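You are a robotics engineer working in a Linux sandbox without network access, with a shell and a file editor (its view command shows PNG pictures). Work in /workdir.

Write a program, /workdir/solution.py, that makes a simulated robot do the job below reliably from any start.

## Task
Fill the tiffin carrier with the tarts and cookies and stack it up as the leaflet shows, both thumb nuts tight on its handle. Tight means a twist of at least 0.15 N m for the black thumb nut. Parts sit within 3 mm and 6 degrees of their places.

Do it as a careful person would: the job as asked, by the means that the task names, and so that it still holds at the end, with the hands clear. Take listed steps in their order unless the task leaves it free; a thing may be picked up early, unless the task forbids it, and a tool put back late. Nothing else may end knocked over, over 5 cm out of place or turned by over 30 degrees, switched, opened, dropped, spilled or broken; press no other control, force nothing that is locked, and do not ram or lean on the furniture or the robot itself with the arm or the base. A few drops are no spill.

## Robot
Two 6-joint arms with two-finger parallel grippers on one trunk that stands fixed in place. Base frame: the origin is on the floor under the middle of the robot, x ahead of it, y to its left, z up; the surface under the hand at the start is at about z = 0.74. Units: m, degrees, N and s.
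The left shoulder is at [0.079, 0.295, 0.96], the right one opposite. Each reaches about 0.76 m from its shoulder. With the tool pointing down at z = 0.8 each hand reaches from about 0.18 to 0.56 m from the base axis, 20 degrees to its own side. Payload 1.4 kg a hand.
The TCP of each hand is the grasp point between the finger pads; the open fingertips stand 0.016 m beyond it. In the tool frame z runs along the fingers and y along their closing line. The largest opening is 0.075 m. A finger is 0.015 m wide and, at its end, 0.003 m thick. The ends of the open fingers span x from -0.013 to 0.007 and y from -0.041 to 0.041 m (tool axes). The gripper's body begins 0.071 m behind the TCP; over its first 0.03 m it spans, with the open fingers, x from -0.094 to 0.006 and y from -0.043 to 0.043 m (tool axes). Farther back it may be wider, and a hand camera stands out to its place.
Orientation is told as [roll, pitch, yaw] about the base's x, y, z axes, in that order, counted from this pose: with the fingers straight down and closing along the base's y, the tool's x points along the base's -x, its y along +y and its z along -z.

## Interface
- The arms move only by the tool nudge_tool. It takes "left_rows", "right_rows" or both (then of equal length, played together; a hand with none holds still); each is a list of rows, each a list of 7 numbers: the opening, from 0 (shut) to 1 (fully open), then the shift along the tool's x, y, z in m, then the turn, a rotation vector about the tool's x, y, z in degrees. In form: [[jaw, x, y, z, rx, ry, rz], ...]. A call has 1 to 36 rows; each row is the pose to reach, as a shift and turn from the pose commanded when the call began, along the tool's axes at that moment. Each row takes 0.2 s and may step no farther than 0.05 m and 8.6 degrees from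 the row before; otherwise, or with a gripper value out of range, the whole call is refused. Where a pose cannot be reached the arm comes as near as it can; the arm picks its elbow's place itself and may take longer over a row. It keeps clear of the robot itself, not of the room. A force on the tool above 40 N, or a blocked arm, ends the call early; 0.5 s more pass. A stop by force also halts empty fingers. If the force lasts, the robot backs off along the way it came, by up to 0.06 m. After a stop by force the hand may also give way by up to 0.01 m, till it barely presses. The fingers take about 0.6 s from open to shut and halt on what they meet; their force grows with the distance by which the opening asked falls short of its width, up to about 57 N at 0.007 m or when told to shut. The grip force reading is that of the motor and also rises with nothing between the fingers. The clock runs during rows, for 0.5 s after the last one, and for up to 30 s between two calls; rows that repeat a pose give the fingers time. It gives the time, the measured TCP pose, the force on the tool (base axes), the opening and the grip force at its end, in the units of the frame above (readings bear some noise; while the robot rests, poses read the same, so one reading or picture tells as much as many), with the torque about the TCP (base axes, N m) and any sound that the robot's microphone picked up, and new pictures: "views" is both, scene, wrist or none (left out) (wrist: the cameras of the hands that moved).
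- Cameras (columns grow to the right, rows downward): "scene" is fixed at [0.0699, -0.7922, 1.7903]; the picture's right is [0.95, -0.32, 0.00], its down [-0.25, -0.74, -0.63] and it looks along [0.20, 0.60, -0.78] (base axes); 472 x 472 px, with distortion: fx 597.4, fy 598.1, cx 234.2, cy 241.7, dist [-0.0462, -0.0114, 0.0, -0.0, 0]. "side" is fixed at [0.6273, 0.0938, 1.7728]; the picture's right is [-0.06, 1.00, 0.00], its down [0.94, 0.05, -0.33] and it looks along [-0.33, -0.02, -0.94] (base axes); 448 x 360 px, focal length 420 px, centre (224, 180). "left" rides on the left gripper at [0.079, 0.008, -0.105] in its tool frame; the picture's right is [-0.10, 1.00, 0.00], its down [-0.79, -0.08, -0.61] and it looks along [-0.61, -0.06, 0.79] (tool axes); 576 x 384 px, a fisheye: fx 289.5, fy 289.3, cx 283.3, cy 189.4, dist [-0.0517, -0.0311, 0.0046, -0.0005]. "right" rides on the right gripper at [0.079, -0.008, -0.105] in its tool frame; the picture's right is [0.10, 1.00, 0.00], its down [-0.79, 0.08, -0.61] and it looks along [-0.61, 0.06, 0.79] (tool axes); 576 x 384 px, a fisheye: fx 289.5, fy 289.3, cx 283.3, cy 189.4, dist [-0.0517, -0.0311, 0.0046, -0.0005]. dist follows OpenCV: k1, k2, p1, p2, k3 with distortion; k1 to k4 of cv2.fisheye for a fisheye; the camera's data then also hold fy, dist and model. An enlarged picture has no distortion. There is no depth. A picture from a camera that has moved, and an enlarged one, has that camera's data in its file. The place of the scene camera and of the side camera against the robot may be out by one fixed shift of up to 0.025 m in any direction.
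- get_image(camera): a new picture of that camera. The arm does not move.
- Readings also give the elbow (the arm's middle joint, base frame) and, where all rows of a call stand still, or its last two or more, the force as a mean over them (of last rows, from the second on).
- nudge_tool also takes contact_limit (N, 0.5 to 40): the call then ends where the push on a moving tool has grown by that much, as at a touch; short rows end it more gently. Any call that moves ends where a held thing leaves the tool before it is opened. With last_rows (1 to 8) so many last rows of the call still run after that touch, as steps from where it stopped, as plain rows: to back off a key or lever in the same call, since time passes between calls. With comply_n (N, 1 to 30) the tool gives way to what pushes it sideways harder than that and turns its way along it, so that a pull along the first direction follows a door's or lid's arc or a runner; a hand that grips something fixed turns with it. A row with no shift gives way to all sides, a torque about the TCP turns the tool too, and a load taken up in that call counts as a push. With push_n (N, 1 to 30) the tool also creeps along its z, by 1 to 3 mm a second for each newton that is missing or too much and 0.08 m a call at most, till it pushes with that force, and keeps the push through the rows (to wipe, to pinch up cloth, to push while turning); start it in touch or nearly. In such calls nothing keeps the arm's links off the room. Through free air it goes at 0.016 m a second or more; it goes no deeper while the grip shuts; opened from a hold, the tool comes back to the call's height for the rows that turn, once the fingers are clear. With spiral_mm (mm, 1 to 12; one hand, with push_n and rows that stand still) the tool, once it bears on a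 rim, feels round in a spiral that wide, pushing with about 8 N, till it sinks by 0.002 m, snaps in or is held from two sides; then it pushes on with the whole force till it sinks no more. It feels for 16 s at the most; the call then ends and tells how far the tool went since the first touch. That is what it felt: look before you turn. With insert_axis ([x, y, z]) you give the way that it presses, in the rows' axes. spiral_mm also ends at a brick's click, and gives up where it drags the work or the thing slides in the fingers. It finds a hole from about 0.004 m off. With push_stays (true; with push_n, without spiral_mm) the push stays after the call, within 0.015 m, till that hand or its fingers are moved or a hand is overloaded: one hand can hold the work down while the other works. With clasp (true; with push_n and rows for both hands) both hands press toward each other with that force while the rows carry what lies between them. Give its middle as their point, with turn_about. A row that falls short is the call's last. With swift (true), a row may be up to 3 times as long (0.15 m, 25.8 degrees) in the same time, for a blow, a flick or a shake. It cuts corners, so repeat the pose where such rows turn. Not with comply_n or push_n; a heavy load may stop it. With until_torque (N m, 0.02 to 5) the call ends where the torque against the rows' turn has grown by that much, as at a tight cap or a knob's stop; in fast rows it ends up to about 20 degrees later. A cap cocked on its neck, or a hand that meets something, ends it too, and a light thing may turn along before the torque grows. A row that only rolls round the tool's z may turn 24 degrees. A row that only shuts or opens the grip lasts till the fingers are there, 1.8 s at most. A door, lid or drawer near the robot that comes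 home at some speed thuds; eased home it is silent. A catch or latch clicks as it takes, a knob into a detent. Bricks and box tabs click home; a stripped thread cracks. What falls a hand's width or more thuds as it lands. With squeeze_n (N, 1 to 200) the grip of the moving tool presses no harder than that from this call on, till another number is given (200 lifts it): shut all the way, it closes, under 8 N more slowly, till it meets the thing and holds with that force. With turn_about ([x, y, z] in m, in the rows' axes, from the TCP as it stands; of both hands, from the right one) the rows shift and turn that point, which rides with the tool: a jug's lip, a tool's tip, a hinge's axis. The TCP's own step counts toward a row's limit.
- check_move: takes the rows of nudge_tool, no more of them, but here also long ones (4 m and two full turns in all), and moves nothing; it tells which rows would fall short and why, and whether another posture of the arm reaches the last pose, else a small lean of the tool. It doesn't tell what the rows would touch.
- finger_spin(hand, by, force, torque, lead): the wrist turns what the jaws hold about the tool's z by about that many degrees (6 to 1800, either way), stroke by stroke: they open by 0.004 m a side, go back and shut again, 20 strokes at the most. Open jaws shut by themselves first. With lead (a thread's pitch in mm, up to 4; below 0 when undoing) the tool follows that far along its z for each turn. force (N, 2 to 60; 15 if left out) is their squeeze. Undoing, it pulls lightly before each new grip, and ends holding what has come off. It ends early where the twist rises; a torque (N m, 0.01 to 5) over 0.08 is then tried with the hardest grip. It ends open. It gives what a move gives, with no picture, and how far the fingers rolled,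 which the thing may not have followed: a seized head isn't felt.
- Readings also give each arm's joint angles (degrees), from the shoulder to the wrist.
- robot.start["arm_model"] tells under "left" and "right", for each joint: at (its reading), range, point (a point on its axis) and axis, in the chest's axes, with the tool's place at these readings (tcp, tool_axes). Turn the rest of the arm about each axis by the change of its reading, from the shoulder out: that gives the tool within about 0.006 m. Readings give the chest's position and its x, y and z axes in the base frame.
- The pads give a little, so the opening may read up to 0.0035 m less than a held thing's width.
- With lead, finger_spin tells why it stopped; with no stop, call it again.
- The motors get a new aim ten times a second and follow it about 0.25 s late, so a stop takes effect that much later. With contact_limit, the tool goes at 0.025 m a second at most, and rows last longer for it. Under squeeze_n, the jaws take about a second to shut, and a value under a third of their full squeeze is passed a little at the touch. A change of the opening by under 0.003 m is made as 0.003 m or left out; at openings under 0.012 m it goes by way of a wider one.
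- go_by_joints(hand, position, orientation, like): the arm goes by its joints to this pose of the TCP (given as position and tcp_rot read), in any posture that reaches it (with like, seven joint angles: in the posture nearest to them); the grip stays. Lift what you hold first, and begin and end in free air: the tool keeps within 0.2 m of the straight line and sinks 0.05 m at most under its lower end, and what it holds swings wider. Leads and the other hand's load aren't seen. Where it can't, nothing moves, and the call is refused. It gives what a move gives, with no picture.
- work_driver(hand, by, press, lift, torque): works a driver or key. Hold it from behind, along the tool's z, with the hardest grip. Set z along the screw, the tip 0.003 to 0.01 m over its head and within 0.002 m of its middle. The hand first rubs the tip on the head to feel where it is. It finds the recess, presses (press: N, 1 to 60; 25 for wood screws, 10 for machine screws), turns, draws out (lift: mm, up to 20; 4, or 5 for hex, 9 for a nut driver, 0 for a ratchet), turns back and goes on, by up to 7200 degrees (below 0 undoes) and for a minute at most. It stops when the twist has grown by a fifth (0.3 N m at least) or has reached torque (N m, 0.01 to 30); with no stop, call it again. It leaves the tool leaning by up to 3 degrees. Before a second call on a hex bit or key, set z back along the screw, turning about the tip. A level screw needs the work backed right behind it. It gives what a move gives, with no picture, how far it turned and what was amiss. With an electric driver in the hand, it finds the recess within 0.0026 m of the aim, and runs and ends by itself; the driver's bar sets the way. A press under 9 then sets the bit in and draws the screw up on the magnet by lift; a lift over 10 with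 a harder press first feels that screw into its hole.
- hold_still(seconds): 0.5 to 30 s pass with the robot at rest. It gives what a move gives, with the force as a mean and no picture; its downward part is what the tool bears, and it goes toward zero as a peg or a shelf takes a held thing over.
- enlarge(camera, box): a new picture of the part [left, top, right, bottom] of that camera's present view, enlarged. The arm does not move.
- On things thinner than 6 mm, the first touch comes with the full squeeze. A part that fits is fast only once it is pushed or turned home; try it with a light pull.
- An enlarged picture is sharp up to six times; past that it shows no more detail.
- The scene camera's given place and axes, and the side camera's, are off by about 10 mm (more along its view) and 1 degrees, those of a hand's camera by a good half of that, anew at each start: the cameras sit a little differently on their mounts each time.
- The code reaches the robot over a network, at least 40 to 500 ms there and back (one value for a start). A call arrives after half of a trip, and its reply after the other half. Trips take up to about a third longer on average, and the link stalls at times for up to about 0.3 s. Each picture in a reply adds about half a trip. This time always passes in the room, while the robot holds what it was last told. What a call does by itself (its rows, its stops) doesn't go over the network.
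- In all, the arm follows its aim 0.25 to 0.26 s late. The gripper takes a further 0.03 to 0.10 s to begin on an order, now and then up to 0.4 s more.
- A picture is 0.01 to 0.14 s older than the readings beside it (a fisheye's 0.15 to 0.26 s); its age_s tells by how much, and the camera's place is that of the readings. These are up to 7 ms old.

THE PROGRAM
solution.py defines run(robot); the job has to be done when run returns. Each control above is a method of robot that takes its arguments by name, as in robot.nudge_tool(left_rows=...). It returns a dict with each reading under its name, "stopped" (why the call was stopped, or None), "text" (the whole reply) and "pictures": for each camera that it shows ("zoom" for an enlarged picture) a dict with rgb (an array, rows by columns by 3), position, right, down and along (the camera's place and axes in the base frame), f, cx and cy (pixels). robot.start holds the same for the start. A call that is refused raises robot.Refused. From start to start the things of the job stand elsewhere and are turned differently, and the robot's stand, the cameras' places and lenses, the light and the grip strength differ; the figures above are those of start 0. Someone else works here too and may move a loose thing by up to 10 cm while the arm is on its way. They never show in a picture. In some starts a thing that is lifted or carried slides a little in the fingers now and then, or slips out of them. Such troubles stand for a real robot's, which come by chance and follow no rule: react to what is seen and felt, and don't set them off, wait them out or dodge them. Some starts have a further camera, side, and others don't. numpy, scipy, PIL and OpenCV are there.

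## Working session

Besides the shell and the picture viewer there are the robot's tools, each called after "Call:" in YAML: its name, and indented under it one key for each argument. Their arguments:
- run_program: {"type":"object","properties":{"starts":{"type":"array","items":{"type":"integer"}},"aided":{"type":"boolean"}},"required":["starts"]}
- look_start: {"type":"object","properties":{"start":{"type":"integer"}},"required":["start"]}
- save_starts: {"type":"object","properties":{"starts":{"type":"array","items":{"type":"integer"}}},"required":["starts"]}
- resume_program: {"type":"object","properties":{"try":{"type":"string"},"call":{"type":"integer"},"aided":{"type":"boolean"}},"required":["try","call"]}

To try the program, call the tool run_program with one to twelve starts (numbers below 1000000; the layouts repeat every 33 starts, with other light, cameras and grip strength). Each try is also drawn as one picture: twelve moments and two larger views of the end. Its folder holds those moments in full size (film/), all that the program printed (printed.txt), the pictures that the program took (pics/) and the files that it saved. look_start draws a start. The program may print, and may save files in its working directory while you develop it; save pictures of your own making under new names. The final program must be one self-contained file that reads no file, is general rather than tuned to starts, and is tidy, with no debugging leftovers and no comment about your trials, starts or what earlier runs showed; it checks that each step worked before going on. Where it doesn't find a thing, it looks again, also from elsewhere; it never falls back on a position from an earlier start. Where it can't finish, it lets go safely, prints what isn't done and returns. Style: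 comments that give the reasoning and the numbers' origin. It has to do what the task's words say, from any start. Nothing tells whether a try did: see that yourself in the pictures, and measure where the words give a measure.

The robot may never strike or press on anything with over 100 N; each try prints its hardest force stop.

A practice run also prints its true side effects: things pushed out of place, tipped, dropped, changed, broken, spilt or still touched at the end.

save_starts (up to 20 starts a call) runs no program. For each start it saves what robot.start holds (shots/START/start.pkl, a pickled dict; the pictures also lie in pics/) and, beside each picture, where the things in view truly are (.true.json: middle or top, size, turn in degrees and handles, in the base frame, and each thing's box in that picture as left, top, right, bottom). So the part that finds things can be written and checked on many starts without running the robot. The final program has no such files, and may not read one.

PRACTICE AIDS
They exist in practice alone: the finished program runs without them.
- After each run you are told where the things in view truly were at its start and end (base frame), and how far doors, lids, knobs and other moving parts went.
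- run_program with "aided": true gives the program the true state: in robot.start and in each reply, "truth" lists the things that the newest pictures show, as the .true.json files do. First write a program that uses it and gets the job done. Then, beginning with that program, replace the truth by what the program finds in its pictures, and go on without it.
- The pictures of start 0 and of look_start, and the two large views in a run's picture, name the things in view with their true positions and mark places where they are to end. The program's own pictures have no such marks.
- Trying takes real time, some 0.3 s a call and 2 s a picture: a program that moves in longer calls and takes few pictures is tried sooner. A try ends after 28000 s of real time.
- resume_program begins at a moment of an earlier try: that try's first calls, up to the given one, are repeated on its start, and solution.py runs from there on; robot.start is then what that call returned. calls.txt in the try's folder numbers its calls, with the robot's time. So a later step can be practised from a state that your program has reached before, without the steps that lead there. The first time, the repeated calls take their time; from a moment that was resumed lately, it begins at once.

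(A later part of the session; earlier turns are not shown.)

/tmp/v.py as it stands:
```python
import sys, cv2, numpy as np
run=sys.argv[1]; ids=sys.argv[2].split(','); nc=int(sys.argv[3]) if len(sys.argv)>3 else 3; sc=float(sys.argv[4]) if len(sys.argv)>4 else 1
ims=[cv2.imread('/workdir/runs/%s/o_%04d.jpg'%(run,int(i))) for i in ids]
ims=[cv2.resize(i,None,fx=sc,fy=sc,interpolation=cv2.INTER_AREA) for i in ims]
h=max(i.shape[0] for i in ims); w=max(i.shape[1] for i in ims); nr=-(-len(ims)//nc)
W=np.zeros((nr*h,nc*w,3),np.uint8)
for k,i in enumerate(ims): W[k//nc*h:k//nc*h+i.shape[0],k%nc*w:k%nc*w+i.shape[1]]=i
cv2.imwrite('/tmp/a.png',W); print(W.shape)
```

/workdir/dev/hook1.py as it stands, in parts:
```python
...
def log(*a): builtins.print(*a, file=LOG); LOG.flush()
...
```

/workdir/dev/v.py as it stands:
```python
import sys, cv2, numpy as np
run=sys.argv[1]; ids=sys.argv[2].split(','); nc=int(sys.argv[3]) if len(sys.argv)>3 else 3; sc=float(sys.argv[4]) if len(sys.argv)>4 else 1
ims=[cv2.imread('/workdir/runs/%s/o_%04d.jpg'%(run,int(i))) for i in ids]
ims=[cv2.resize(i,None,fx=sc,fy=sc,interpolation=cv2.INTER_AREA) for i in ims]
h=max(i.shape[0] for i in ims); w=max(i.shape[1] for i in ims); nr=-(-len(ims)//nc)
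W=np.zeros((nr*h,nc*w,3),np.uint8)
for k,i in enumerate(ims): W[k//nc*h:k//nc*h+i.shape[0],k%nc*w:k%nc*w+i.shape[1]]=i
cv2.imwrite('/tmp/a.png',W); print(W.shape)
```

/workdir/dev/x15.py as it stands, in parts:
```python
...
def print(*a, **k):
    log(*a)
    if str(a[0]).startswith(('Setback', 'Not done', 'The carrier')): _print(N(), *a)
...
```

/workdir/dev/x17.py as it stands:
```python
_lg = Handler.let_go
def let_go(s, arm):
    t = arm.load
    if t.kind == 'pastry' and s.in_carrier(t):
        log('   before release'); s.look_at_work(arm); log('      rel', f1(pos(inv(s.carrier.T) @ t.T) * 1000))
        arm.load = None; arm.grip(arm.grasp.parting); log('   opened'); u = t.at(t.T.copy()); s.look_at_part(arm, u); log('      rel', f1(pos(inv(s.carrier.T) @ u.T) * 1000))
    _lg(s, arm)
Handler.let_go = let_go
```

View /tmp/a.png

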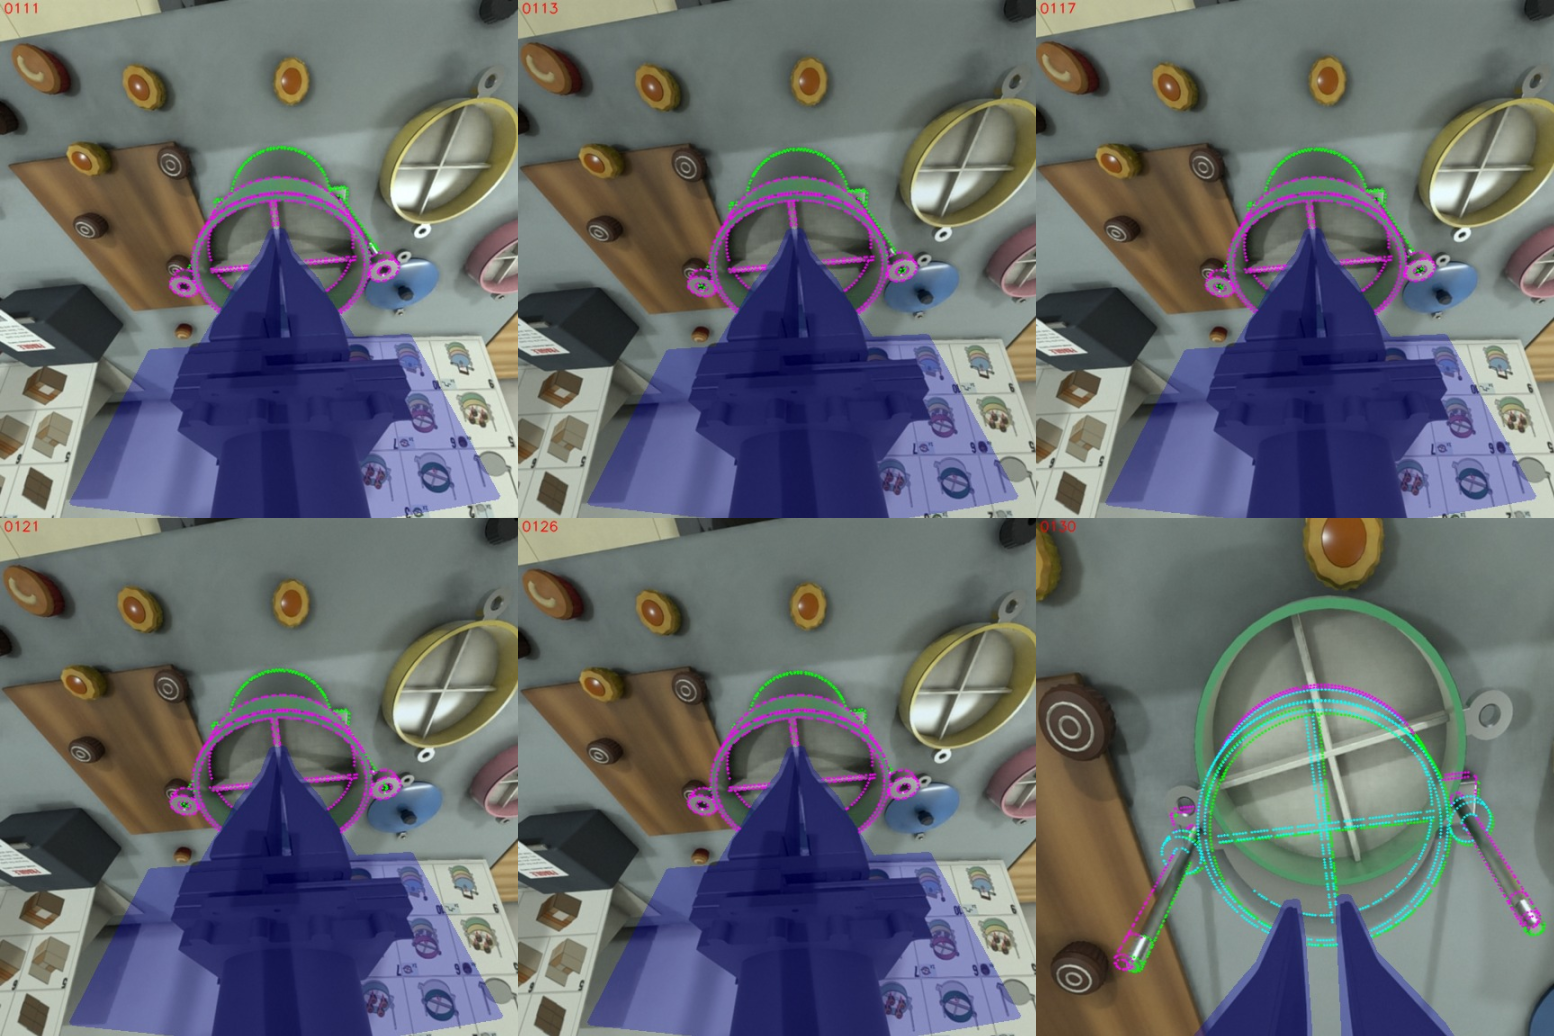

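```bash
cd /workdir; L=runs/049_start156/log.txt; grep -n "=====\|Setback" $L | sed -n 10,32p | tr '\n' ';'; echo; awk '/===== stack \[.pink/{f=1} f' $L | grep -v "in hand\|^ *$" | head -40 | cut -c1-150
```

```text
192:===== put_in ['chocolate'] 272;202:Setback with the four chocolate pastries: the chocolate slipped in the fingers.;203:===== recover [] 301;207:===== review [] 343;224:===== put_in ['chocolate'] 370;251:===== put_in ['chocolate'] 415;272:===== put_in ['chocolate'] 445;299:===== put_in ['chocolate'] 482;320:===== review [] 511;331:===== stack ['pink'] 520;377:===== put_in ['cashew'] 568;398:===== put_in ['cashew'] 599;425:===== put_in ['cashew'] 641;452:===== put_in ['cashew'] 681;478:===== review [] 722;481:Setback with the four cashew pastries: the carrier is not at its place.;482:===== recover [] 728;484:===== review [] 768;487:Setback with the four cashew pastries: the carrier is not at its place.;488:===== recover [] 772;490:===== review [] 815;493:Setback with the four cashew pastries: the carrier is not at its place.;494:===== recover [] 819;
===== stack ['pink'] 520
 520 pick pink at 590.0 346.0 740.0 lean 0 left cost 3.0 yaw 7 tilt 20 -> 468.0 -2.9 810.1 lean 0 yaw -92 tilt 20
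   524 examine pink lean 1 score 0.76 lead 0.26 d 1.6 -1.9 3.8 0.3 -0.4 0.2
 524 pick pink at 591.6 344.1 743.8 lean 1 left cost 2.6 yaw 8 tilt 20 -> 468.0 -2.9 810.1 lean 0 yaw -92 tilt 20
   526 fit pink 0.76 d 0.1 -0.2 0.1 0.3 -0.5 -0.0
   528 fit pink 0.76 d -0.0 0.3 0.2 0.3 -0.4 0.0
   531 grip 0.0 -> 1.9 F 56.6
   533 fit pink 0.74 d 0.5 1.1 -0.2 -0.0 -0.1 0.2
   538 fit base 0.68 d 0.9 -5.0 3.8 -0.7 -0.2 -0.3
   538 fit pink 0.78 d -0.0 -0.0 0.0 -0.1 0.0 0.0
   545 fit base 0.71 d 0.2 -0.3 -0.2 -0.9 -0.3 0.1
   545 fit pink 0.79 d -0.0 0.1 -0.0 -0.1 0.0 0.1
      misses -0.4 -1.4 5.8 -0.4 -0.9 5.8
   549 fit base 0.71 d 0.3 0.2 -0.8 -1.0 -0.4 -0.0
   549 fit pink 0.78 d -0.0 0.0 0.0 0.0 -0.0 -0.0
      misses -0.6 -0.8 5.6 -0.6 -1.0 5.1
   553 fit base 0.70 d -0.5 -0.8 0.9 -0.9 -0.4 -0.1
   553 fit pink 0.79 d 0.0 -0.1 -0.1 -0.1 -0.0 -0.0
      misses -0.5 -2.2 7.7 -0.5 -2.0 8.3
   556 fit base 0.68 d -0.4 0.3 -0.6 -0.5 -0.1 -0.0
   556 fit pink 0.77 d -0.0 0.1 0.0 0.2 0.0 -0.0
      misses 1.1 -0.0 -11.2 1.1 0.2 -10.6
   559 fit base 0.72 d 0.6 -0.3 -0.3 -0.9 -0.1 0.2
   559 fit pink 0.78 d 0.0 -0.0 -0.0 -0.0 0.0 -0.0
      misses 0.9 -0.0 -13.7 0.9 0.5 -13.8
   562 fit base 0.70 d -0.1 0.2 0.2 -0.9 0.1 0.0
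   562 fit pink 0.77 d -0.0 -0.1 -0.1 -0.1 0.0 0.0
   564 grip 11.0 -> 11.1 F 0.1
   568 fit base 0.72 d 0.4 0.2 -0.2 -0.0 0.1 0.3
   568 fit base 0.72 d -0.2 -0.0 -0.1 -0.1 -0.1 -0.2
   568 fit pink 0.74 d 0.2 0.1 0.2 0.2 -0.2 -0.1
===== put_in ['cashew'] 568
 568 pick cashew at 632.0 -254.0 740.0 lean 0 right cost 7.8 yaw 0 tilt 26 -> 491.6 14.4 816.4 lean 1 yaw 43 tilt 25
   574 examine cashew doubt 0.03 -> cashew lean 1 score 0.71 lead 0.36 d 0.5 2.8 1.2 (0.5s)
 574 pick cashew at 632.6 -251.3 741.2 lean 1 right cost 6.6 yaw -1 tilt 27 -> 491.6 14.4 816.4 lean 1 yaw 43 tilt 25
   576 fit cashew 0.74 d -0.1 -0.4 0.1 -0.2 -0.4 -0.0
   578 fit cashew 0.72 d 0.0 1.0 -0.3 -0.2 -0.5 -0.0
   582 fit cashew 0.77 d -0.2 -0.4 -0.1 -0.2 -0.6 -0.0
   583 grip 0.0 -> 25.5 F 3.1
   586 fit cashew 0.80 d 0.0 0.9 0.2 0.3 -0.2 -0.7
```

```bash
cd /workdir; for s in runs/049_start*; do echo $s $(awk '/pick (pine|choc|cash)/{n=$3; c=$0} / grip 0.0 ->/{ if (n!="" && $5>15 && $5<30 && $7<25) printf "%s ", $5 } /===== (stack|start_nut|seat)/{n=""}' $s/log.txt); done; grep -n -B12 "grip 0.0 -> 2[012]\.[0-9] F" runs/049_start142/log.txt | grep -v "fit\|in hand" | cut -c1-170 | head -30
```

```text
runs/049_start138 24.8 26.8 25.3 25.3 25.0 25.0 24.9 24.8 25.0 24.8 25.3 26.6 25.3 25.2 25.0 25.0 27.3
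runs/049_start139 24.7 26.9 24.7 25.2 25.0 26.4 26.6 25.0 26.4 25.2 25.0 25.2 25.0 24.7 26.4
runs/049_start141 25.5 25.2 24.9 25.5 25.5 23.5 26.4 27.0 23.8 24.4 24.4 25.2 26.4 26.7 24.4 26.4 28.7 26.4
runs/049_start142 27.0 22.5 26.7 25.5 26.4 24.0 23.4 26.7 27.3 24.9 23.7 27.3 25.5 24.9 24.9 24.9 24.9
runs/049_start145 24.8 26.5 24.7 26.8 24.8 25.4 26.6 24.7 25.4 25.4 25.6 25.0 26.5
runs/049_start146 24.8 25.4 25.2 26.7 25.0 26.7 26.9 23.9 25.2 25.6 25.2 26.7 26.7
runs/049_start148 24.7 25.5 26.6 25.5 25.1 25.1 25.5 25.1 26.2 27.0 27.0 24.3
runs/049_start151 24.8 27.0 24.8 25.6 25.2 26.3 25.2 24.8 23.8 23.8 25.6 26.6 26.3 25.2
runs/049_start152 26.5 25.5 25.8 26.9 24.8 26.2 23.8 26.2 26.2 24.8 25.2 26.5 26.5
runs/049_start156 24.8 23.7 23.3 25.2 25.2 26.3 24.1 26.6 23.7 25.5 25.2 24.8 27.0 27.0
runs/049_start160 26.5 24.8 25.5 25.3 26.5 25.0 25.0 25.0 25.5 24.8 27.0 25.0 24.8
runs/049_start163 25.2 25.1 25.0 27.2 24.8 26.5 25.2 26.7 24.6 26.9 25.5 25.2
71-   135 grip 0.0 -> 27.0 F 1.6
76-   145 grip 35.4 -> 35.1 F 0.1
77- 146 pick pineapple at 332.0 71.9 740.0 lean 0 right cost 7.6 yaw 33 tilt 20 -> 476.9 15.8 755.2 lean 1 yaw 35 tilt 20
78-   149 examine pineapple doubt 0.00 -> pineapple lean 0 score 0.62 lead 0.38 d -1.1 -1.9 4.5 (0.9s)
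79- 149 pick pineapple at 330.8 70.1 744.5 lean 0 right cost 7.3 yaw 32 tilt 20 -> 476.9 15.8 755.2 lean 1 yaw 35 tilt 20
83:   160 grip 0.0 -> 22.5 F 11.8
--
602-       
603-   856 grip 65.6 -> 65.4 F 0.0
607-===== start_nut [] 858
608- 858 pick nut at 480.8 269.2 740.0 lean 0 left cost 1.2 yaw 0 tilt 20 -> 455.4 60.1 858.6 lean 0 yaw -73 tilt 20
609-   863 examine nut doubt 0.02 -> nut lean 0 score 0.80 lead 0.25 d -0.5 0.9 0.9 (0.6s)
610- 863 pick nut at 480.3 270.1 740.9 lean 0 left cost 0.9 yaw -0 tilt 20 -> 455.4 60.1 858.6 lean 0 yaw -73 tilt 20
614:   870 grip 0.0 -> 22.5 F 30.7
--
635-      misses -0.2 0.2 -9.0
636-   887 grip 30.7 -> 30.6 F 0.1
639-      nut left 116.80 carrier 455.8 -8.4 743.6 0.2 -0.6 -87.8 
640-===== start_nut [] 890
641- 890 pick nut at 356.0 23.0 740.0 lean 0 right cost 2.3 yaw 105 tilt -10 -> 457.9 -73.2 856.2 lean 1 yaw -88 tilt -9
642-   895 examine nut doubt 0.02 -> nut lean 0 score 0.69 lead 0.18 d -0.4 3.0 5.1 (0.3s)
643- 895 pick nut at 355.4 26.1 745.1 lean 0 right cost 2.0 yaw 105 tilt -10 -> 457.9 -73.2 856.2 lean 1 yaw -88 tilt -9
647:   906 grip 0.0 -> 22.5 F 31.2
--
781-      nut left 111.12 carrier 455.4 -6.8 744.2 0.6 -0.3 -89.6 
782-    stroke left yaw 8 tilt 36 .. yaw -90 tilt 35
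783-      twist left 0.150 w 23.1 yaw -88 tilt 35 F -1.1 -0.1 -0.9
784-===== tighten [] 1176
787-      nut left 111.10 carrier 455.9 -5.8 744.0 0.4 -0.2 -89.5 
790-      nut left 111.30 carrier 456.3 -6.1 744.4 0.7 -0.5 -89.5 
```

```bash
cd /workdir; L=runs/049_start142/log.txt; awk '/===== stack \[.pink/{f=1} /===== stack \[.lid/{f=0} f' $L | grep -v "in hand\|^ *$\|fit \|misses" | cut -c1-150; grep -n "^16[01] \|^15[0-9] " runs/049_start142/calls.log | cut -c1-170; sed -n 155,162p runs/049_start142/calls.txt
```

```text
===== stack ['pink'] 547
 547 pick pink at 621.6 321.0 740.0 lean 0 left cost 1.1 yaw 31 tilt 20 -> 457.0 -5.9 811.2 lean 0 yaw 2 tilt 20
   552 examine pink lean 1 score 0.84 lead 0.24 d -1.7 2.2 3.4 0.4 -0.6 0.0
 552 pick pink at 619.9 323.2 743.4 lean 1 left cost 0.8 yaw 31 tilt 21 -> 457.0 -5.9 811.2 lean 0 yaw 2 tilt 20
   565 grip 0.0 -> 2.1 F 53.5
   584 grip 11.0 -> 11.1 F 0.1
===== put_in ['cashew'] 586
 586 pick cashew at 686.6 -153.4 740.0 lean 0 right cost 36.0 yaw 15 tilt 42 -> 477.1 16.2 815.7 lean 0 yaw 47 tilt 42
   591 examine cashew doubt 0.01 -> cashew lean 1 score 0.70 lead 0.39 d 3.6 3.5 4.5 (0.4s)
 591 pick cashew at 690.4 -149.9 744.5 lean 1 right cost 6.3 yaw 16 tilt 48 -> 371.9 111.9 740.0 lean 0 yaw 45 tilt 47
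   604 grip 0.0 -> 27.3 F 0.7
   614 grip 35.4 -> 35.1 F 0.1
 615 pick cashew at 371.9 111.9 740.0 lean 0 left cost 5.0 yaw -45 tilt 20 -> 478.9 -28.3 816.0 lean 0 yaw -43 tilt 20
   619 examine cashew doubt 0.00 -> cashew lean 1 score 0.72 lead 0.35 d -3.3 -5.2 2.3 (0.7s)
 619 pick cashew at 368.7 106.6 742.3 lean 1 left cost 4.7 yaw -44 tilt 21 -> 478.9 -28.3 816.0 lean 0 yaw -43 tilt 20
   627 grip 0.0 -> 25.5 F 2.4
      SET cashew 22.5 22.7 73.6 yaw -43 tilt 21
   643 grip 35.4 -> 35.7 F 0.0
      AFTER 22.2 22.6 71.7
===== put_in ['cashew'] 645
 645 pick cashew at 307.0 -134.8 740.0 lean 0 right cost 6.0 yaw 45 tilt 20 -> 477.6 15.4 815.3 lean 1 yaw 47 tilt 20
   650 examine cashew doubt 0.04 -> cashew lean 1 score 0.64 lead 0.31 d 0.2 3.5 3.1 (1.8s)
 650 pick cashew at 307.1 -131.1 743.1 lean 1 right cost 5.8 yaw 45 tilt 20 -> 477.6 15.4 815.3 lean 1 yaw 47 tilt 20
   660 grip 0.0 -> 24.9 F 2.5
      SET cashew -22.5 22.6 72.6 yaw 47 tilt 20
   675 grip 35.4 -> 35.1 F 0.0
      AFTER -22.1 22.1 72.0
===== put_in ['cashew'] 678
 678 pick cashew at 670.0 -216.6 740.0 lean 0 right cost 28.0 yaw 25 tilt 37 -> 435.4 19.0 818.4 lean 0 yaw 117 tilt 38
   683 examine cashew doubt 0.04 -> cashew lean 1 score 0.66 lead 0.40 d -0.2 2.1 3.5 (1.3s)
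 683 pick cashew at 669.8 -214.4 743.5 lean 1 right cost 7.3 yaw 15 tilt 43 -> 347.9 79.9 740.0 lean 0 yaw 45 tilt 42
   692 grip 0.0 -> 24.9 F 3.9
   702 grip 35.4 -> 36.0 F 0.0
 703 pick cashew at 347.9 79.9 740.0 lean 0 right cost 6.1 yaw 57 tilt 20 -> 437.0 -25.6 818.2 lean 0 yaw 44 tilt 20
   706 examine cashew doubt 0.00 -> cashew lean 3 score 0.60 lead 0.26 d -0.7 0.9 6.3 (0.3s)
 706 pick cashew at 346.9 80.6 746.3 lean 3 right cost 5.6 yaw 57 tilt 18 -> 437.0 -25.6 818.2 lean 0 yaw 44 tilt 20
   714 grip 0.0 -> 24.9 F 13.3
      SET cashew 22.3 -22.9 74.0 yaw 44 tilt 20
   728 grip 35.4 -> 35.1 F 0.2
      AFTER 22.7 -20.7 72.0
===== put_in ['cashew'] 731
 731 pick cashew at 355.2 -409.8 740.0 lean 0 right cost 6.7 yaw -42 tilt 20 -> 434.2 17.3 816.9 lean 0 yaw -40 tilt 20
   736 examine cashew doubt 0.07 -> cashew lean 1 score 0.64 lead 0.33 d -0.8 0.8 1.9 (0.6s)
 736 pick cashew at 354.3 -409.2 741.9 lean 1 right cost 6.4 yaw -41 tilt 21 -> 434.2 17.3 816.9 lean 0 yaw -40 tilt 20
   744 grip 0.0 -> 24.9 F 2.9
      SET cashew -22.3 -22.8 73.6 yaw -40 tilt 20
   766 grip 35.4 -> 35.1 F 0.1
      AFTER -22.3 -22.8 72.1
===== review [] 768
   774 examine cashew doubt 0.00 -> cashew lean 0 score 0.69 lead 0.24 d 0.1 -0.1 0.7 (1.9s)
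   775 examine cashew doubt 0.00 -> cashew lean 0 score 0.65 lead 0.25 d -0.3 0.1 0.4 (1.6s)
   776 examine cashew doubt 0.00 -> cashew lean 24 score 0.47 lead 0.08 d 0.7 -2.3 -4.0 (1.4s)
   777 examine cashew doubt 0.00 -> cashew lean 3 score 0.63 lead 0.29 d 1.0 -0.5 -2.0 (1.0s)
   filling -22.2 -22.4 72.1 | -22.3 22.0 72.1 | 22.7 -20.8 71.9 | 22.2 22.7 71.9  off: 
169:150 right rows 10 pos [0.3334, 0.0548, 0.8042] rot [6.4, -16.6, 35.8] F [-0.6, 0.1, -0.1] w 41.1 gf 0.0 
171:153 right rows 15 pos [0.3334, 0.0558, 0.7746] rot [6.7, -17.0, 35.7] F [-0.8, -0.8, 0.2] w 41.1 gf 0.1 
173:156 right rows 13 pos [0.333, 0.0547, 0.76] rot [6.5, -16.7, 35.7] F [-0.9, -0.1, 0.1] w 41.1 gf 0.0 
175:157 right rows 10 pos [0.3334, 0.0559, 0.7615] rot [6.5, -17.0, 35.7] F [0.1, -0.3, 0.4] w 41.1 gf 0.0 
177:160 right rows 3 pos [0.3341, 0.0553, 0.7624] rot [6.5, -16.9, 35.6] F [-1.6, -1.1, -0.4] w 22.5 gf 11.8 {'squeeze_n': 1.8}
178:161 right rows 8 pos [0.3337, 0.0559, 0.8055] rot [6.4, -17.0, 35.6] F [1.5, 3.6, -0.1] w 18.6 gf 5.2 
155 355.7 s enlarge
156 359.1 s nudge_tool
157 361.8 s nudge_tool
158 362.0 s enlarge
159 362.3 s enlarge
160 365.1 s nudge_tool
161 367.4 s nudge_tool
162 367.6 s enlarge
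```

```bash
cd /workdir; L=runs/049_start156/log.txt; sed -n 452,486p $L | cut -c1-170;  python dev/v.py 049_start156 681,722,728,772 4 0.7 2>&1 | tail -1; ls runs/049_start156/o_07[0-3]*
```

```text
===== put_in ['cashew'] 681
 681 pick cashew at 328.0 -342.0 740.0 lean 0 right cost 8.9 yaw 14 tilt 10 -> 489.0 -27.3 814.6 lean 0 yaw 87 tilt 11
   685 examine cashew doubt 0.05 -> cashew lean 1 score 0.71 lead 0.31 d 2.9 1.3 -0.6 (1.3s)
 685 pick cashew at 331.0 -340.7 739.4 lean 1 right cost 8.7 yaw 14 tilt 11 -> 489.0 -27.3 814.6 lean 0 yaw 87 tilt 11
   688 fit cashew 0.72 d -0.4 -0.3 0.2 0.0 -0.4 -0.0
   690 fit cashew 0.71 d 0.5 -0.0 -0.5 -0.0 -0.2 -0.0
   692 fit cashew 0.73 d 0.3 0.1 -0.5 -0.1 -0.2 0.0
   693 grip 0.0 -> 27.0 F 1.4
   696 fit cashew 0.74 d 0.0 0.2 0.2 0.0 -0.1 0.2
      in hand -0.2 0.0 0.9 0.1 -0.1 0.1
   701 fit base 0.77 d 0.1 -0.6 0.1 0.3 -0.0 -0.1
   701 fit cashew 0.69 d 0.2 -0.2 0.2 -0.3 -0.1 -0.2
      in hand -0.2 0.1 0.9 0.1 -0.1 0.1
   708 fit base 0.75 d 0.1 0.6 0.2 0.4 -0.0 -0.1
   708 fit cashew 0.72 d 0.1 -0.4 0.4 0.3 0.2 0.4
      in hand -0.0 0.0 0.8 0.1 -0.1 0.1
   712 fit base 0.75 d -0.2 0.2 -0.4 0.4 -0.0 0.0
   712 fit cashew 0.71 d 0.1 -0.1 0.3 0.6 0.0 -0.3
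      in hand -0.0 0.0 0.7 0.1 -0.1 0.1
   716 fit base 0.75 d 0.3 -0.6 0.1 0.4 -0.0 -0.1
   716 fit cashew 0.73 d 0.2 -0.1 0.5 0.5 -0.6 -0.1
      in hand -0.1 0.0 0.5 0.1 -0.1 0.1
      SET cashew -22.9 -21.9 71.7 yaw 87 tilt 10
   719 grip 35.4 -> 34.0 F 0.1
   722 fit base 0.48 d 0.4 -0.8 -0.1 0.3 -0.3 0.1
   722 fit cashew 0.17 d -3.7 -6.3 -0.0 -0.0 0.0 -0.0  FAILED
===== review [] 722
   728 fit base 0.33 d -4.0 1.0 9.6 -0.1 0.1 -2.5  FAILED
   728 fit base 0.34 d -3.4 0.6 14.7 0.2 0.1 -2.7  FAILED
Setback with the four cashew pastries: the carrier is not at its place.
===== recover [] 728
 stock 466.2 -5.2 75.0 lid 550.0 184.0 740.0 0.00; handle 338.0 -22.0 740.0 0.00; nut 238.0 -22.0 740.0 0.00; nut 220.0 48.0 740.0 0.02; cashew 606.0 450.0 740.0 0.71; ca
===== review [] 768
   772 fit base 0.31 d -6.0 -2.0 10.5 0.3 0.0 4.7  FAILED
   772 fit base 0.32 d 2.7 2.4 14.3 -0.1 -0.3 4.4  FAILED
(403, 1612, 3)
runs/049_start156/o_0701.jpg
runs/049_start156/o_0708.jpg
runs/049_start156/o_0712.jpg
runs/049_start156/o_0716.jpg
runs/049_start156/o_0722.jpg
runs/049_start156/o_0728.jpg
```

```bash
cd /workdir; python dev/v.py 049_start156 712,716,722,728 4 0.8; grep -A1 "^7[12][0-9] " runs/049_start156/calls.log | grep -v "^--" | cut -c1-170 | tail -14
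```

```text
(461, 1844, 3)
      follow shake off -0.4 -0.5 -2.4 -0.2 0.0 0.2
719 right rows 3 pos [0.4884, -0.0332, 0.8367] rot [-5.7, -8.0, 85.5] F [0.9, 0.9, 0.7] w 34.0 gf 0.1 
720 right rows 16 pos [0.4864, -0.0319, 0.879] rot [-5.0, -8.0, 85.5] F [-1.3, -0.5, -0.9] w 35.2 gf 0.0 
      follow shake off -2.6 1.1 -2.8 0.1 0.7 0.1
723 right rows 4 pos [0.4838, -0.0343, 0.9088] rot [-5.1, -8.0, 85.5] F [1.7, 1.8, 0.3] w 35.2 gf 0.0 
      follow  off 1.0 0.9 -0.3 -0.1 -0.1 -0.0
724 right rows 33 pos [0.2046, -0.4555, 0.975] rot [-0.9, 2.5, -52.3] F [0.4, -0.2, -0.8] w 35.2 gf 0.0 
      follow shake off -0.9 -0.0 3.7 -0.3 -0.3 -0.0
725 left rows 23 pos [0.48, 0.0319, 0.9203] rot [-0.5, 9.6, 77.8] F [-8.4, 4.0, -1.9] w 74.7 gf 0.1 
      follow  off -0.0 -1.2 -0.4 0.0 0.1 -0.1
726 left rows 13 pos [0.4793, 0.0334, 0.8733] rot [-0.6, 9.5, 78.0] F [-3.0, 1.1, -0.5] w 74.7 gf 0.0 
      follow shake off -0.1 -0.0 -2.4 0.1 0.0 0.1
729 left rows 7 pos [0.518, 0.0172, 0.9902] rot [-13.1, 12.0, 75.5] F [-8.1, 3.8, -3.5] w 74.7 gf 0.1 
      follow  off 1.2 -0.3 1.2 -0.0 0.1 -0.2
```

View /tmp/a.png

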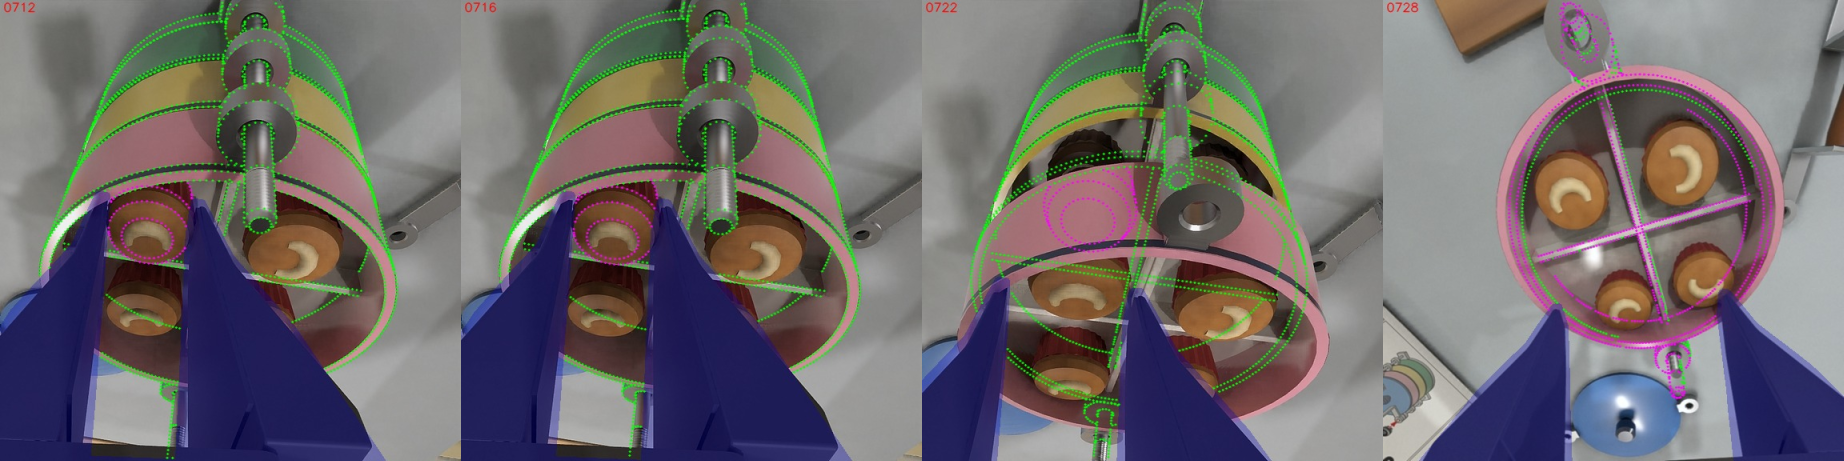

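```bash
cd /workdir; cat runs/04[79]_start*/log.txt | awk '/ grip 35.4 ->/{printf "%s\n", $5}' | sort -n | uniq -c | awk '{printf "%s:%s ", $2,$1}'; echo; ls -la dev/x1[6-9]* dev/x2* | awk '{print $8,$9}' | tr '\n' ' '; for f in dev/x17.py dev/x18.py dev/x19.py dev/x20.py dev/x21.py dev/x22.py; do echo "== $f"; grep -n "grip\|squeeze\|MODES\|modes" $f | cut -c1-260 | head -8; done; ls /tmp/g*.py
```

```text
34.0:1 34.2:1 34.3:1 34.8:3 34.9:11 35.0:46 35.1:26 35.2:37 35.3:46 35.4:27 35.5:39 35.6:34 35.7:51 35.8:17 35.9:19 36.0:6 
20:02 dev/x16.py 20:18 dev/x17.py 20:46 dev/x18.py 20:50 dev/x19.py 17:12 dev/x2.py 22:11 dev/x20.py 00:01 dev/x21.py 00:26 dev/x22.py 04:35 dev/x23.py == dev/x17.py
6:        arm.load = None; arm.grip(arm.grasp.parting); log('   opened'); u = t.at(t.T.copy()); s.look_at_part(arm, u); log('      rel', f1(pos(inv(s.carrier.T) @ u.T) * 1000))
== dev/x18.py
15:    arm.load = None; arm.grip(arm.grasp.parting); width(arm, t, 'open'); arm.follow([raised(arm.T, HOVER)]); t.T = m.end; width(arm, t, 'up')
20:        arm.grip(arm.grasp.parting); arm.follow([raised(arm.T, HOVER)]); t.T = m.start; width(arm, t, 'up')
== dev/x19.py
4:    def st(arm): return '%.1f/%.1f%s' % (arm.width * 1000, arm.reply[arm.side + '_grip_force'], '!' if arm.reply['stopped'] else '')
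12:            arm.grip(0, rows=4, squeeze_n=1 + (k % 2)); out.append(st(arm))
13:            if delta is not None: arm.grip(arm.width + delta * MM); out.append('hold ' + st(arm))
18:            arm.follow([raised(P, .001)], pace=.005); arm.grip(g.opening); out.append(st(arm))
== dev/x20.py
7:    def st(arm): return '%.1f/%.1f%s' % (arm.width * 1000, arm.reply[arm.side + '_grip_force'], '!' if arm.reply['stopped'] else '')
19:    # position grips
27:            if ramp: arm.grip(.032, rows=2, squeeze_n=sq)
28:            arm.grip(target * MM, rows=3, squeeze_n=sq); out.append(st(arm))
32:            arm.follow([raised(P, .001)], pace=.005); arm.grip(g.opening); out.append(st(arm))
== dev/x21.py
3:    def st(arm): return '%.1f/%.1f%s' % (arm.width * 1000, arm.reply[arm.side + '_grip_force'], '!' if arm.reply['stopped'] else '')
== dev/x22.py
3:    def st(arm): return '%.1f/%.1f%s' % (arm.width * 1000, arm.reply[arm.side + '_grip_force'], '!' if arm.reply['stopped'] else '')
9:        'S2': lambda a, k: [rows(a, [0] * 3, squeeze_n=2)],
10:        'S2.5': lambda a, k: [rows(a, [0] * 3, squeeze_n=2.5)],
11:        'S3': lambda a, k: [rows(a, [0] * 3, squeeze_n=3)],
12:        'S1.6': lambda a, k: [rows(a, [0] * 3, squeeze_n=1.6)],
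13:        'P28': lambda a, k: [rows(a, [28.3] * 3, squeeze_n=200)],
/tmp/g.py
/tmp/g4.py
/tmp/gr.py
/tmp/gr2.py
/tmp/gr3.py
```

```bash
cd /workdir; cat dev/x20.py dev/x21.py dev/x22.py | cut -c1-240; cat /tmp/gr2.py /tmp/gr3.py | head -40
```

```text
def run(robot):
    global RESUME
    if robot.start['t'] < 1:
        J = make(robot); J.first_survey(); checkpoint(J); return
    RESUME = '/workdir/runs/032_start1/ck_0030.pkl'
    J = make(robot); L, R = J.arms; rb = L.robot
    def st(arm): return '%.1f/%.1f%s' % (arm.width * 1000, arm.reply[arm.side + '_grip_force'], '!' if arm.reply['stopped'] else '')
    # the stand
    J.go(L, tool([.25, .11, .9], 0, 0), NUT_OPENING)
    for yaw, tilt in ((0, 0), (0, -10), (0, -20), (0, -30), (-30, -20), (30, -20), (-60, -20), (-90, 0), (-150, 20), (-180, 20), (-180, 35), (-135, 35)):
        a, b = .13, .23; why = ''
        for _ in range(6):
            m = (a + b) / 2; T = flat([m, .11, TABLE]) @ Grasp((0, 0, 12), yaw, tilt, 6, 0, 0).T; S = inv(L.read) @ T
            t = robot.check_move(left_rows=[[.5, *np.round(pos(S), 5).tolist(), *np.round(Rotation.from_matrix(S[:3, :3]).as_rotvec(degrees=True), 3).tolist()]])['text']; rb.n += 1
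            if 'fall short' in t: a = m; why = t
            else: b = m
        T = flat([b, .11, TABLE]) @ Grasp((0, 0, 12), yaw, tilt, 6, 0, 0).T
        log('BODY', yaw, tilt, '%.4f' % b, 'my clearance %.4f' % Gripper.at(.0375).clearance(T, BODY), 'margin %.1f' % L.margin(T), why[40:130])
    # position grips
    for xy, target, sq, ramp in (((.555, -.18), 26.3, 200, 0), ((.538, -.037), 26.3, 3, 0), ((.23, -.247), 26.3, 200, 1), ((.548, .03), 25.8, 200, 1)):
        t = min(J.loose, key=lambda t: norm(pos(t.T)[:2] - xy)); t.examined = True
        m = [m for m in J.takes(t, t.T) if m.arm.side == 'right'][0]; arm, g = m.arm, m.grasp; t.T = m.start
        J.go(arm, raised(t.T @ g.T, CLOSE), g.opening)
        for k in range(5):
            if not J.look_at_part(arm, t): log('lost'); break
            P = t.T @ g.T; arm.follow([P], pace=.01, shake=True, rest=0); out = []
            if ramp: arm.grip(.032, rows=2, squeeze_n=sq)
            arm.grip(target * MM, rows=3, squeeze_n=sq); out.append(st(arm))
            arm.follow([raised(P, .03)], pace=.01); out.append('up ' + st(arm))
            u = t.at(raised(t.T, .03)); out.append('seen %s' % refit(u, arm.look(u.corners(.01)), [3, 3, 3, 3, 3, 3], None))
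            arm.follow([raised(P, -.003)], pace=.005, shake=True); out.append('press ' + st(arm))
            arm.follow([raised(P, .001)], pace=.005); arm.grip(g.opening); out.append(st(arm))
            arm.follow([raised(P, CLOSE)], pace=.01, rest=0)
            log('RES', target, sq, ramp, t.name, ' '.join(out))
        arm.follow([raised(arm.T, .04)])
    # the camera's height: come down beside a pastry with a flat hand
    t = min(J.loose, key=lambda t: norm(pos(t.T)[:2] - [.625, -.089])); t.examined = True
    for tilt in (56, 62):
        P = flat([.63, -.125, TABLE], 17) @ Grasp((0, 0, 13.4), 0, tilt, 5.5, 0, 0).T
        log('clear', Gripper.at(.041).clearance(P, J.balls()), Gripper.at(.041).lowest(P) - TABLE, R.margin(P))
        J.go(R, raised(P, .05), .041)
        for h in range(36, -6, -3):
            R.follow([raised(P, h * MM)], pace=.004, rest=2, shake=True)
            u = t.at(t.T.copy()); ok = J.look_at_part(R, u)
            log('CAM', tilt, h, 'off', f1(d6(raised(P, h * MM), R.T)), 'F', R.reply['right_ft_force'], 'table seems', ok, '%.1f' % ((u.T[2, 3] - TABLE) * 1000), 'lowest corner %.1f' % ((apply(R.T, Gripper.at(.041).corners)[:, 2].min() - u.T
            if R.reply['right_ft_force'][2] > 8: break
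        R.follow([raised(R.T, .05)])
def run(robot):
    J = make(robot); J.first_survey(); checkpoint(J)
    def st(arm): return '%.1f/%.1f%s' % (arm.width * 1000, arm.reply[arm.side + '_grip_force'], '!' if arm.reply['stopped'] else '')
    def rows(arm, ws, jig=0.0, **k):
        arm.call('nudge_tool', **{arm.side + '_rows': [[w / 75, 0, 0, 0, 0, 0, jig * (i % 2)] for i, w in enumerate(ws)]}, **k); arm.opening = ws[-1] * MM; return st(arm)
    variants = {
        'A': lambda a: [rows(a, [26.4] * 4)],
        'B': lambda a: [rows(a, [32.6] * 3), rows(a, [29.5] * 3), rows(a, [26.4] * 3)],
        'H': lambda a: [rows(a, [31] * 3), rows(a, [26.4] * 4)],
        'C': lambda a: [rows(a, [35.7] * 2 + [32.6] * 4 + [29.5] * 4 + [26.4] * 4)],
        'E': lambda a: [rows(a, [30.5] * 3), rows(a, [27.4] * 4)],
        'D': lambda a: [rows(a, list(np.linspace(38, 26.4, 20)) + [26.4] * 2)],
    }
    order = list('BHCEDA')
    ps = [t for t in J.loose if t.kind == 'pastry' and t.doubt < .1]
    ps.sort(key=lambda t: norm(pos(t.T)[:2] - MIDDLE))
    for t in ps:
        if not order: break
        try:
            t.examined = True
            ms = J.takes(t, t.T)
            if not ms or ms[0].cost > 6: continue
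            m = ms[0]; arm, g = m.arm, m.grasp; t.T = m.start
            J.go(arm, raised(t.T @ g.T, HOVER), g.opening)
            if not J.look_at_part(arm, t): continue
            arm.follow([raised(t.T @ g.T, CLOSE)], pace=.01, shake=True, rest=0)
            if not J.look_at_part(arm, t): continue
            P = t.T @ g.T; arm.follow([P], pace=.01, shake=True, rest=0); arm.settle(P, within=1.4 * MM)
            v = order.pop(0); log('VAR', v, t.name, f1(pos(t.T) * 1000), arm.side)
            for k in range(14):
                t0 = arm.reply['t']; out = variants[v](arm); dt = arm.reply['t'] - t0
                last = arm.opening * 1000
                if k % 2: out.append('again ' + rows(arm, [last] * 3))
                if k % 7 == 6:
                    arm.follow([raised(P, .02)], pace=.01); out.append('up ' + st(arm)); arm.follow([P], pace=.005, shake=True); out.append('down ' + st(arm))
                log('RES', v, '%.1fs' % dt, ' '.join(out))
                rows(arm, [41.4] * 2)
            arm.follow([raised(arm.T, .045)])
        except (Failed, robot.Refused) as e:
            log('ERR', e)
def print(*a, **k): log(*a)
def run(robot):
    J = make(robot); J.first_survey(); checkpoint(J)
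    def st(arm): return '%.1f/%.1f%s' % (arm.width * 1000, arm.reply[arm.side + '_grip_force'], '!' if arm.reply['stopped'] else '')
    def rows(arm, ws, jig=0.0, **k):
        t0 = arm.reply['t']
        arm.call('nudge_tool', **{arm.side + '_rows': [[w / 75, jig * .001 * ((len(ws) - i + 1) % 2 or len(ws) == 1), 0, 0, 0, 0, jig * ((len(ws) - i + 1) % 2 or len(ws) == 1)] for i, w in enumerate(ws)]}, **k); arm.opening = ws[-1] * MM
        return st(arm) + '@%.1f' % (arm.reply['t'] - t0)
    variants = {
        'S2': lambda a, k: [rows(a, [0] * 3, squeeze_n=2)],
        'S2.5': lambda a, k: [rows(a, [0] * 3, squeeze_n=2.5)],
        'S3': lambda a, k: [rows(a, [0] * 3, squeeze_n=3)],
        'S1.6': lambda a, k: [rows(a, [0] * 3, squeeze_n=1.6)],
        'P28': lambda a, k: [rows(a, [28.3] * 3, squeeze_n=200)],
    }
    order = list(variants) * 2
    ps = [t for t in J.loose if t.kind == 'pastry' and t.doubt < .1]
    ps.sort(key=lambda t: norm(pos(t.T)[:2] - MIDDLE))
    for t in ps:
        if not order: break
        try:
            t.examined = True
            ms = J.takes(t, t.T)
            if not ms or ms[0].cost > 9: continue
            m = ms[0]; arm, g = m.arm, m.grasp; t.T = m.start
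            J.go(arm, raised(t.T @ g.T, HOVER), g.opening)
            if not J.look_at_part(arm, t): continue
            arm.follow([raised(t.T @ g.T, CLOSE)], pace=.01, shake=True, rest=0)
            if not J.look_at_part(arm, t): continue
            P = t.T @ g.T; arm.follow([P], pace=.01, shake=True, rest=0); arm.settle(P, within=1.4 * MM)
            v = order.pop(0); log('VAR', v, t.name, f1(pos(t.T) * 1000), arm.side)
            for k in range(42):
                out = variants[v](arm, k)
                if k % 14 == 6:
                    arm.follow([raised(P, .02)], pace=.01); out.append('up ' + st(arm)); arm.follow([P], pace=.005, shake=True); out.append('down ' + st(arm))
                log('RES', v, ' '.join(out))
                w = arm.width; rows(arm, [41.4 - 3 * (k % 3)] * 2)
                if w < .0226: break
            arm.follow([raised(arm.T, .045)])
        except (Failed, robot.Refused) as e:
            log('ERR', e)
def print(*a, **k): log(*a)
import glob,re,numpy as np
rows=[]
for f in sorted(glob.glob('runs/04[3-7]_*/log.txt')):
    last=None; d=f[:-8]
    try: T={int(l.split()[0]):float(l.split()[1]) for l in open(d+'/calls.txt') if l[:1].isdigit()}
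    except Exception as e: continue
    C={}
    for l in open(d+'/calls.log'):
        m=re.match(r'(\d+) (\w+) rows (\d+) pos \[(.*?)\] rot \[(.*?)\] F \[(.*?)\] w (\S+) gf (\S+)',l)
        if m: C[int(m[1])]=(float(m[7]),float(m[8]),eval(m[6]))
    for l in open(f):
        m=re.match(r' (\d+) pick (\w+) at (\S+) (\S+) (\S+) lean (\d+) (\w+) cost (\S+) yaw (\S+) tilt (\S+)',l)
        if m: last=m.groups()
        m=re.match(r'   (\d+) grip 0.0 -> (\S+) F (\S+)',l)
        if m and last and last[1] in('pineapple','chocolate','cashew'):
            n=int(m[1])
            if n not in T or n-1 not in T or n+1 not in C: continue
            w0=C[max(k for k in C if k<n)][0]
            rows.append((float(m[3]),float(m[2]),round(T[n]-T[n-1],1),w0,C[n+1][0],C[n+1][1],int(last[5]),f.split('/')[1],n,last[1],last[6]))
import pickle; pickle.dump(rows,open('/tmp/gr.pkl','wb'))
rows=[r for r in rows if r[1]>0]
print(len(rows))
for r in sorted(rows,key=lambda r:r[4])[:40]: print(r)
A=np.array([r[:7] for r in rows])
for name,s in (('41 upright',(A[:,3]>39)&(A[:,6]<10)),('41 lean',(A[:,3]>39)&(A[:,6]>=10)&(A[:,6]<40)),('side',(A[:,3]>39)&(A[:,6]>=40)),('35',A[:,3]<39)):
    print(name,s.sum(),'dur',np.percentile(A[s,2],[0,25,50,75,100]),'w after',np.percentile(A[s,4],[0,5,25,50,75,100]))
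import glob,re,numpy as np,pickle
rows=pickle.load(open('/tmp/gr.pkl','rb'))
cache={}
for r in rows:
    d,n,side=r[7],r[8],r[10]
    if d not in cache:
        C=[]
        for l in open('runs/%s/calls.log'%d):
            m=re.match(r'(\d+) (\w+) rows (\d+) pos \[(.*?)\] rot \[(.*?)\] F \[(.*?)\] w (\S+) gf (\S+)',l)
            if m: C.append((int(m[1]),m[2],float(m[7]),float(m[8]),eval(m[6])))
        cache[d]=C
    seq=[]
    for c in cache[d]:
        if c[0]>=n and c[1]==side:
```

```bash
cd /workdir; ls -d runs/04[012]* | tr '\n' ' '; ls -la --time-style=full-iso runs/049_start138/ck_00*.pkl runs/049_start138/log.txt runs/049_start139/log.txt | awk '{print $7,$9}' | cut -c1-70 | (head -2; tail -2); python - <<'E'
import glob,re,collections,numpy as np
D=collections.defaultdict(list)
for f in sorted(glob.glob('runs/04[012]*/log.txt')):
    for l in open(f):
        if l.startswith('RES') and l.split()[1] in ('A','B','H','C','E','D','P28','S2','S1.6','S2.5','S3'):
            v=l.split()[1]; body=re.split('again|up',l)[0]; m=re.findall(r'(\d+\.\d)/(\d+\.\d)',body)
            D[v].append([float(x) for x in m[-1]])
for v,a in D.items():
    a=np.array(a); h=np.histogram(a[:,0],np.arange(19,31.1,.5))[0]; print(v,len(a),' '.join('%d'%x for x in h),'F>7',(a[:,1]>7).sum())
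print('bins 19..31 by .5')
E
```

```text
runs/040_start1 runs/040_start13 runs/040_start15 runs/040_start16 runs/040_start18 runs/040_start21 runs/040_start25 runs/040_start29 runs/040_start3 runs/040_start9 runs/041_start13 runs/041_start15 runs/041_start16 runs/041_start29 runs/041_start9 runs/042_start13 runs/042_start15 runs/042_start16 runs/042_start18 runs/042_start9 05:00:39.553242590 runs/049_start138/ck_0040.pkl
05:01:49.245245530 runs/049_start138/ck_0079.pkl
B 140 0 0 0 0 0 0 0 0 0 4 5 1 7 41 64 18 0 0 0 0 0 0 0 0 F>7 0
H 140 0 0 0 0 0 0 0 0 0 0 0 5 43 14 42 36 0 0 0 0 0 0 0 0 F>7 0
C 140 0 0 0 0 0 0 0 0 0 0 1 1 7 33 56 42 0 0 0 0 0 0 0 0 F>7 0
E 140 0 1 0 0 0 0 0 0 0 1 0 0 0 10 23 1 51 53 0 0 0 0 0 0 F>7 1
D 140 0 0 0 0 0 0 0 0 0 0 0 0 10 29 78 11 7 0 4 0 0 0 0 0 F>7 1
A 140 0 0 0 0 0 0 0 0 0 0 1 4 22 34 49 29 1 0 0 0 0 0 0 0 F>7 0
S2 585 0 0 0 0 3 4 2 10 1 1 9 97 216 22 29 91 92 0 0 0 0 0 0 0 F>7 7
S2.5 167 0 0 1 1 0 0 7 11 15 4 4 32 33 9 41 7 2 0 0 0 0 0 0 0 F>7 10
S3 223 0 0 1 1 1 1 3 20 39 57 16 27 18 10 22 7 0 0 0 0 0 0 0 0 F>7 5
S1.6 285 0 0 0 0 0 0 1 0 0 4 7 45 95 11 39 55 27 0 0 0 0 0 0 0 F>7 1
P28 252 0 0 0 0 0 0 0 0 0 0 0 0 0 0 2 9 1 40 121 78 0 1 0 0 F>7 2
bins 19..31 by .5
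```

```bash
cd /workdir; for s in runs/049_start*; do echo -n "$(stat -c %y $s/log.txt | cut -c12-16) "; done; echo; for s in runs/048_start*; do echo -n "$(stat -c %y $s/calls.log | cut -c12-16)/$(tail -1 $s/calls.txt | cut -d' ' -f1-2) "; done; echo; stat -c %y runs/049_start138/film.png; cat runs/040_start1/printed.txt | tail -5 | cut -c1-300; ls runs/040_start1 | head -20
```

```text
05:38 06:14 05:32 05:34 05:31 05:33 05:35 05:35 05:38 05:31 05:34 05:40 
04:53/941 1965.3 04:48/536 1145.6 04:54/1004 1926.2 04:44/455 754.9 04:45/512 960.5 04:54/1007 2016.8 04:54/949 1952.2 04:45/494 884.8 04:52/895 1663.4 04:54/960 1854.5 
1970-01-01 00:00:00.000000000 +0000
calls.log
calls.txt
ck_0034.pkl
film
film.png
log.txt
o_0036.jpg
o_0038.jpg
o_0109.jpg
o_0111.jpg
o_0172.jpg
o_0174.jpg
o_0217.jpg
o_0219.jpg
o_0276.jpg
o_0278.jpg
o_0321.jpg
o_0323.jpg
pics
printed.txt
```

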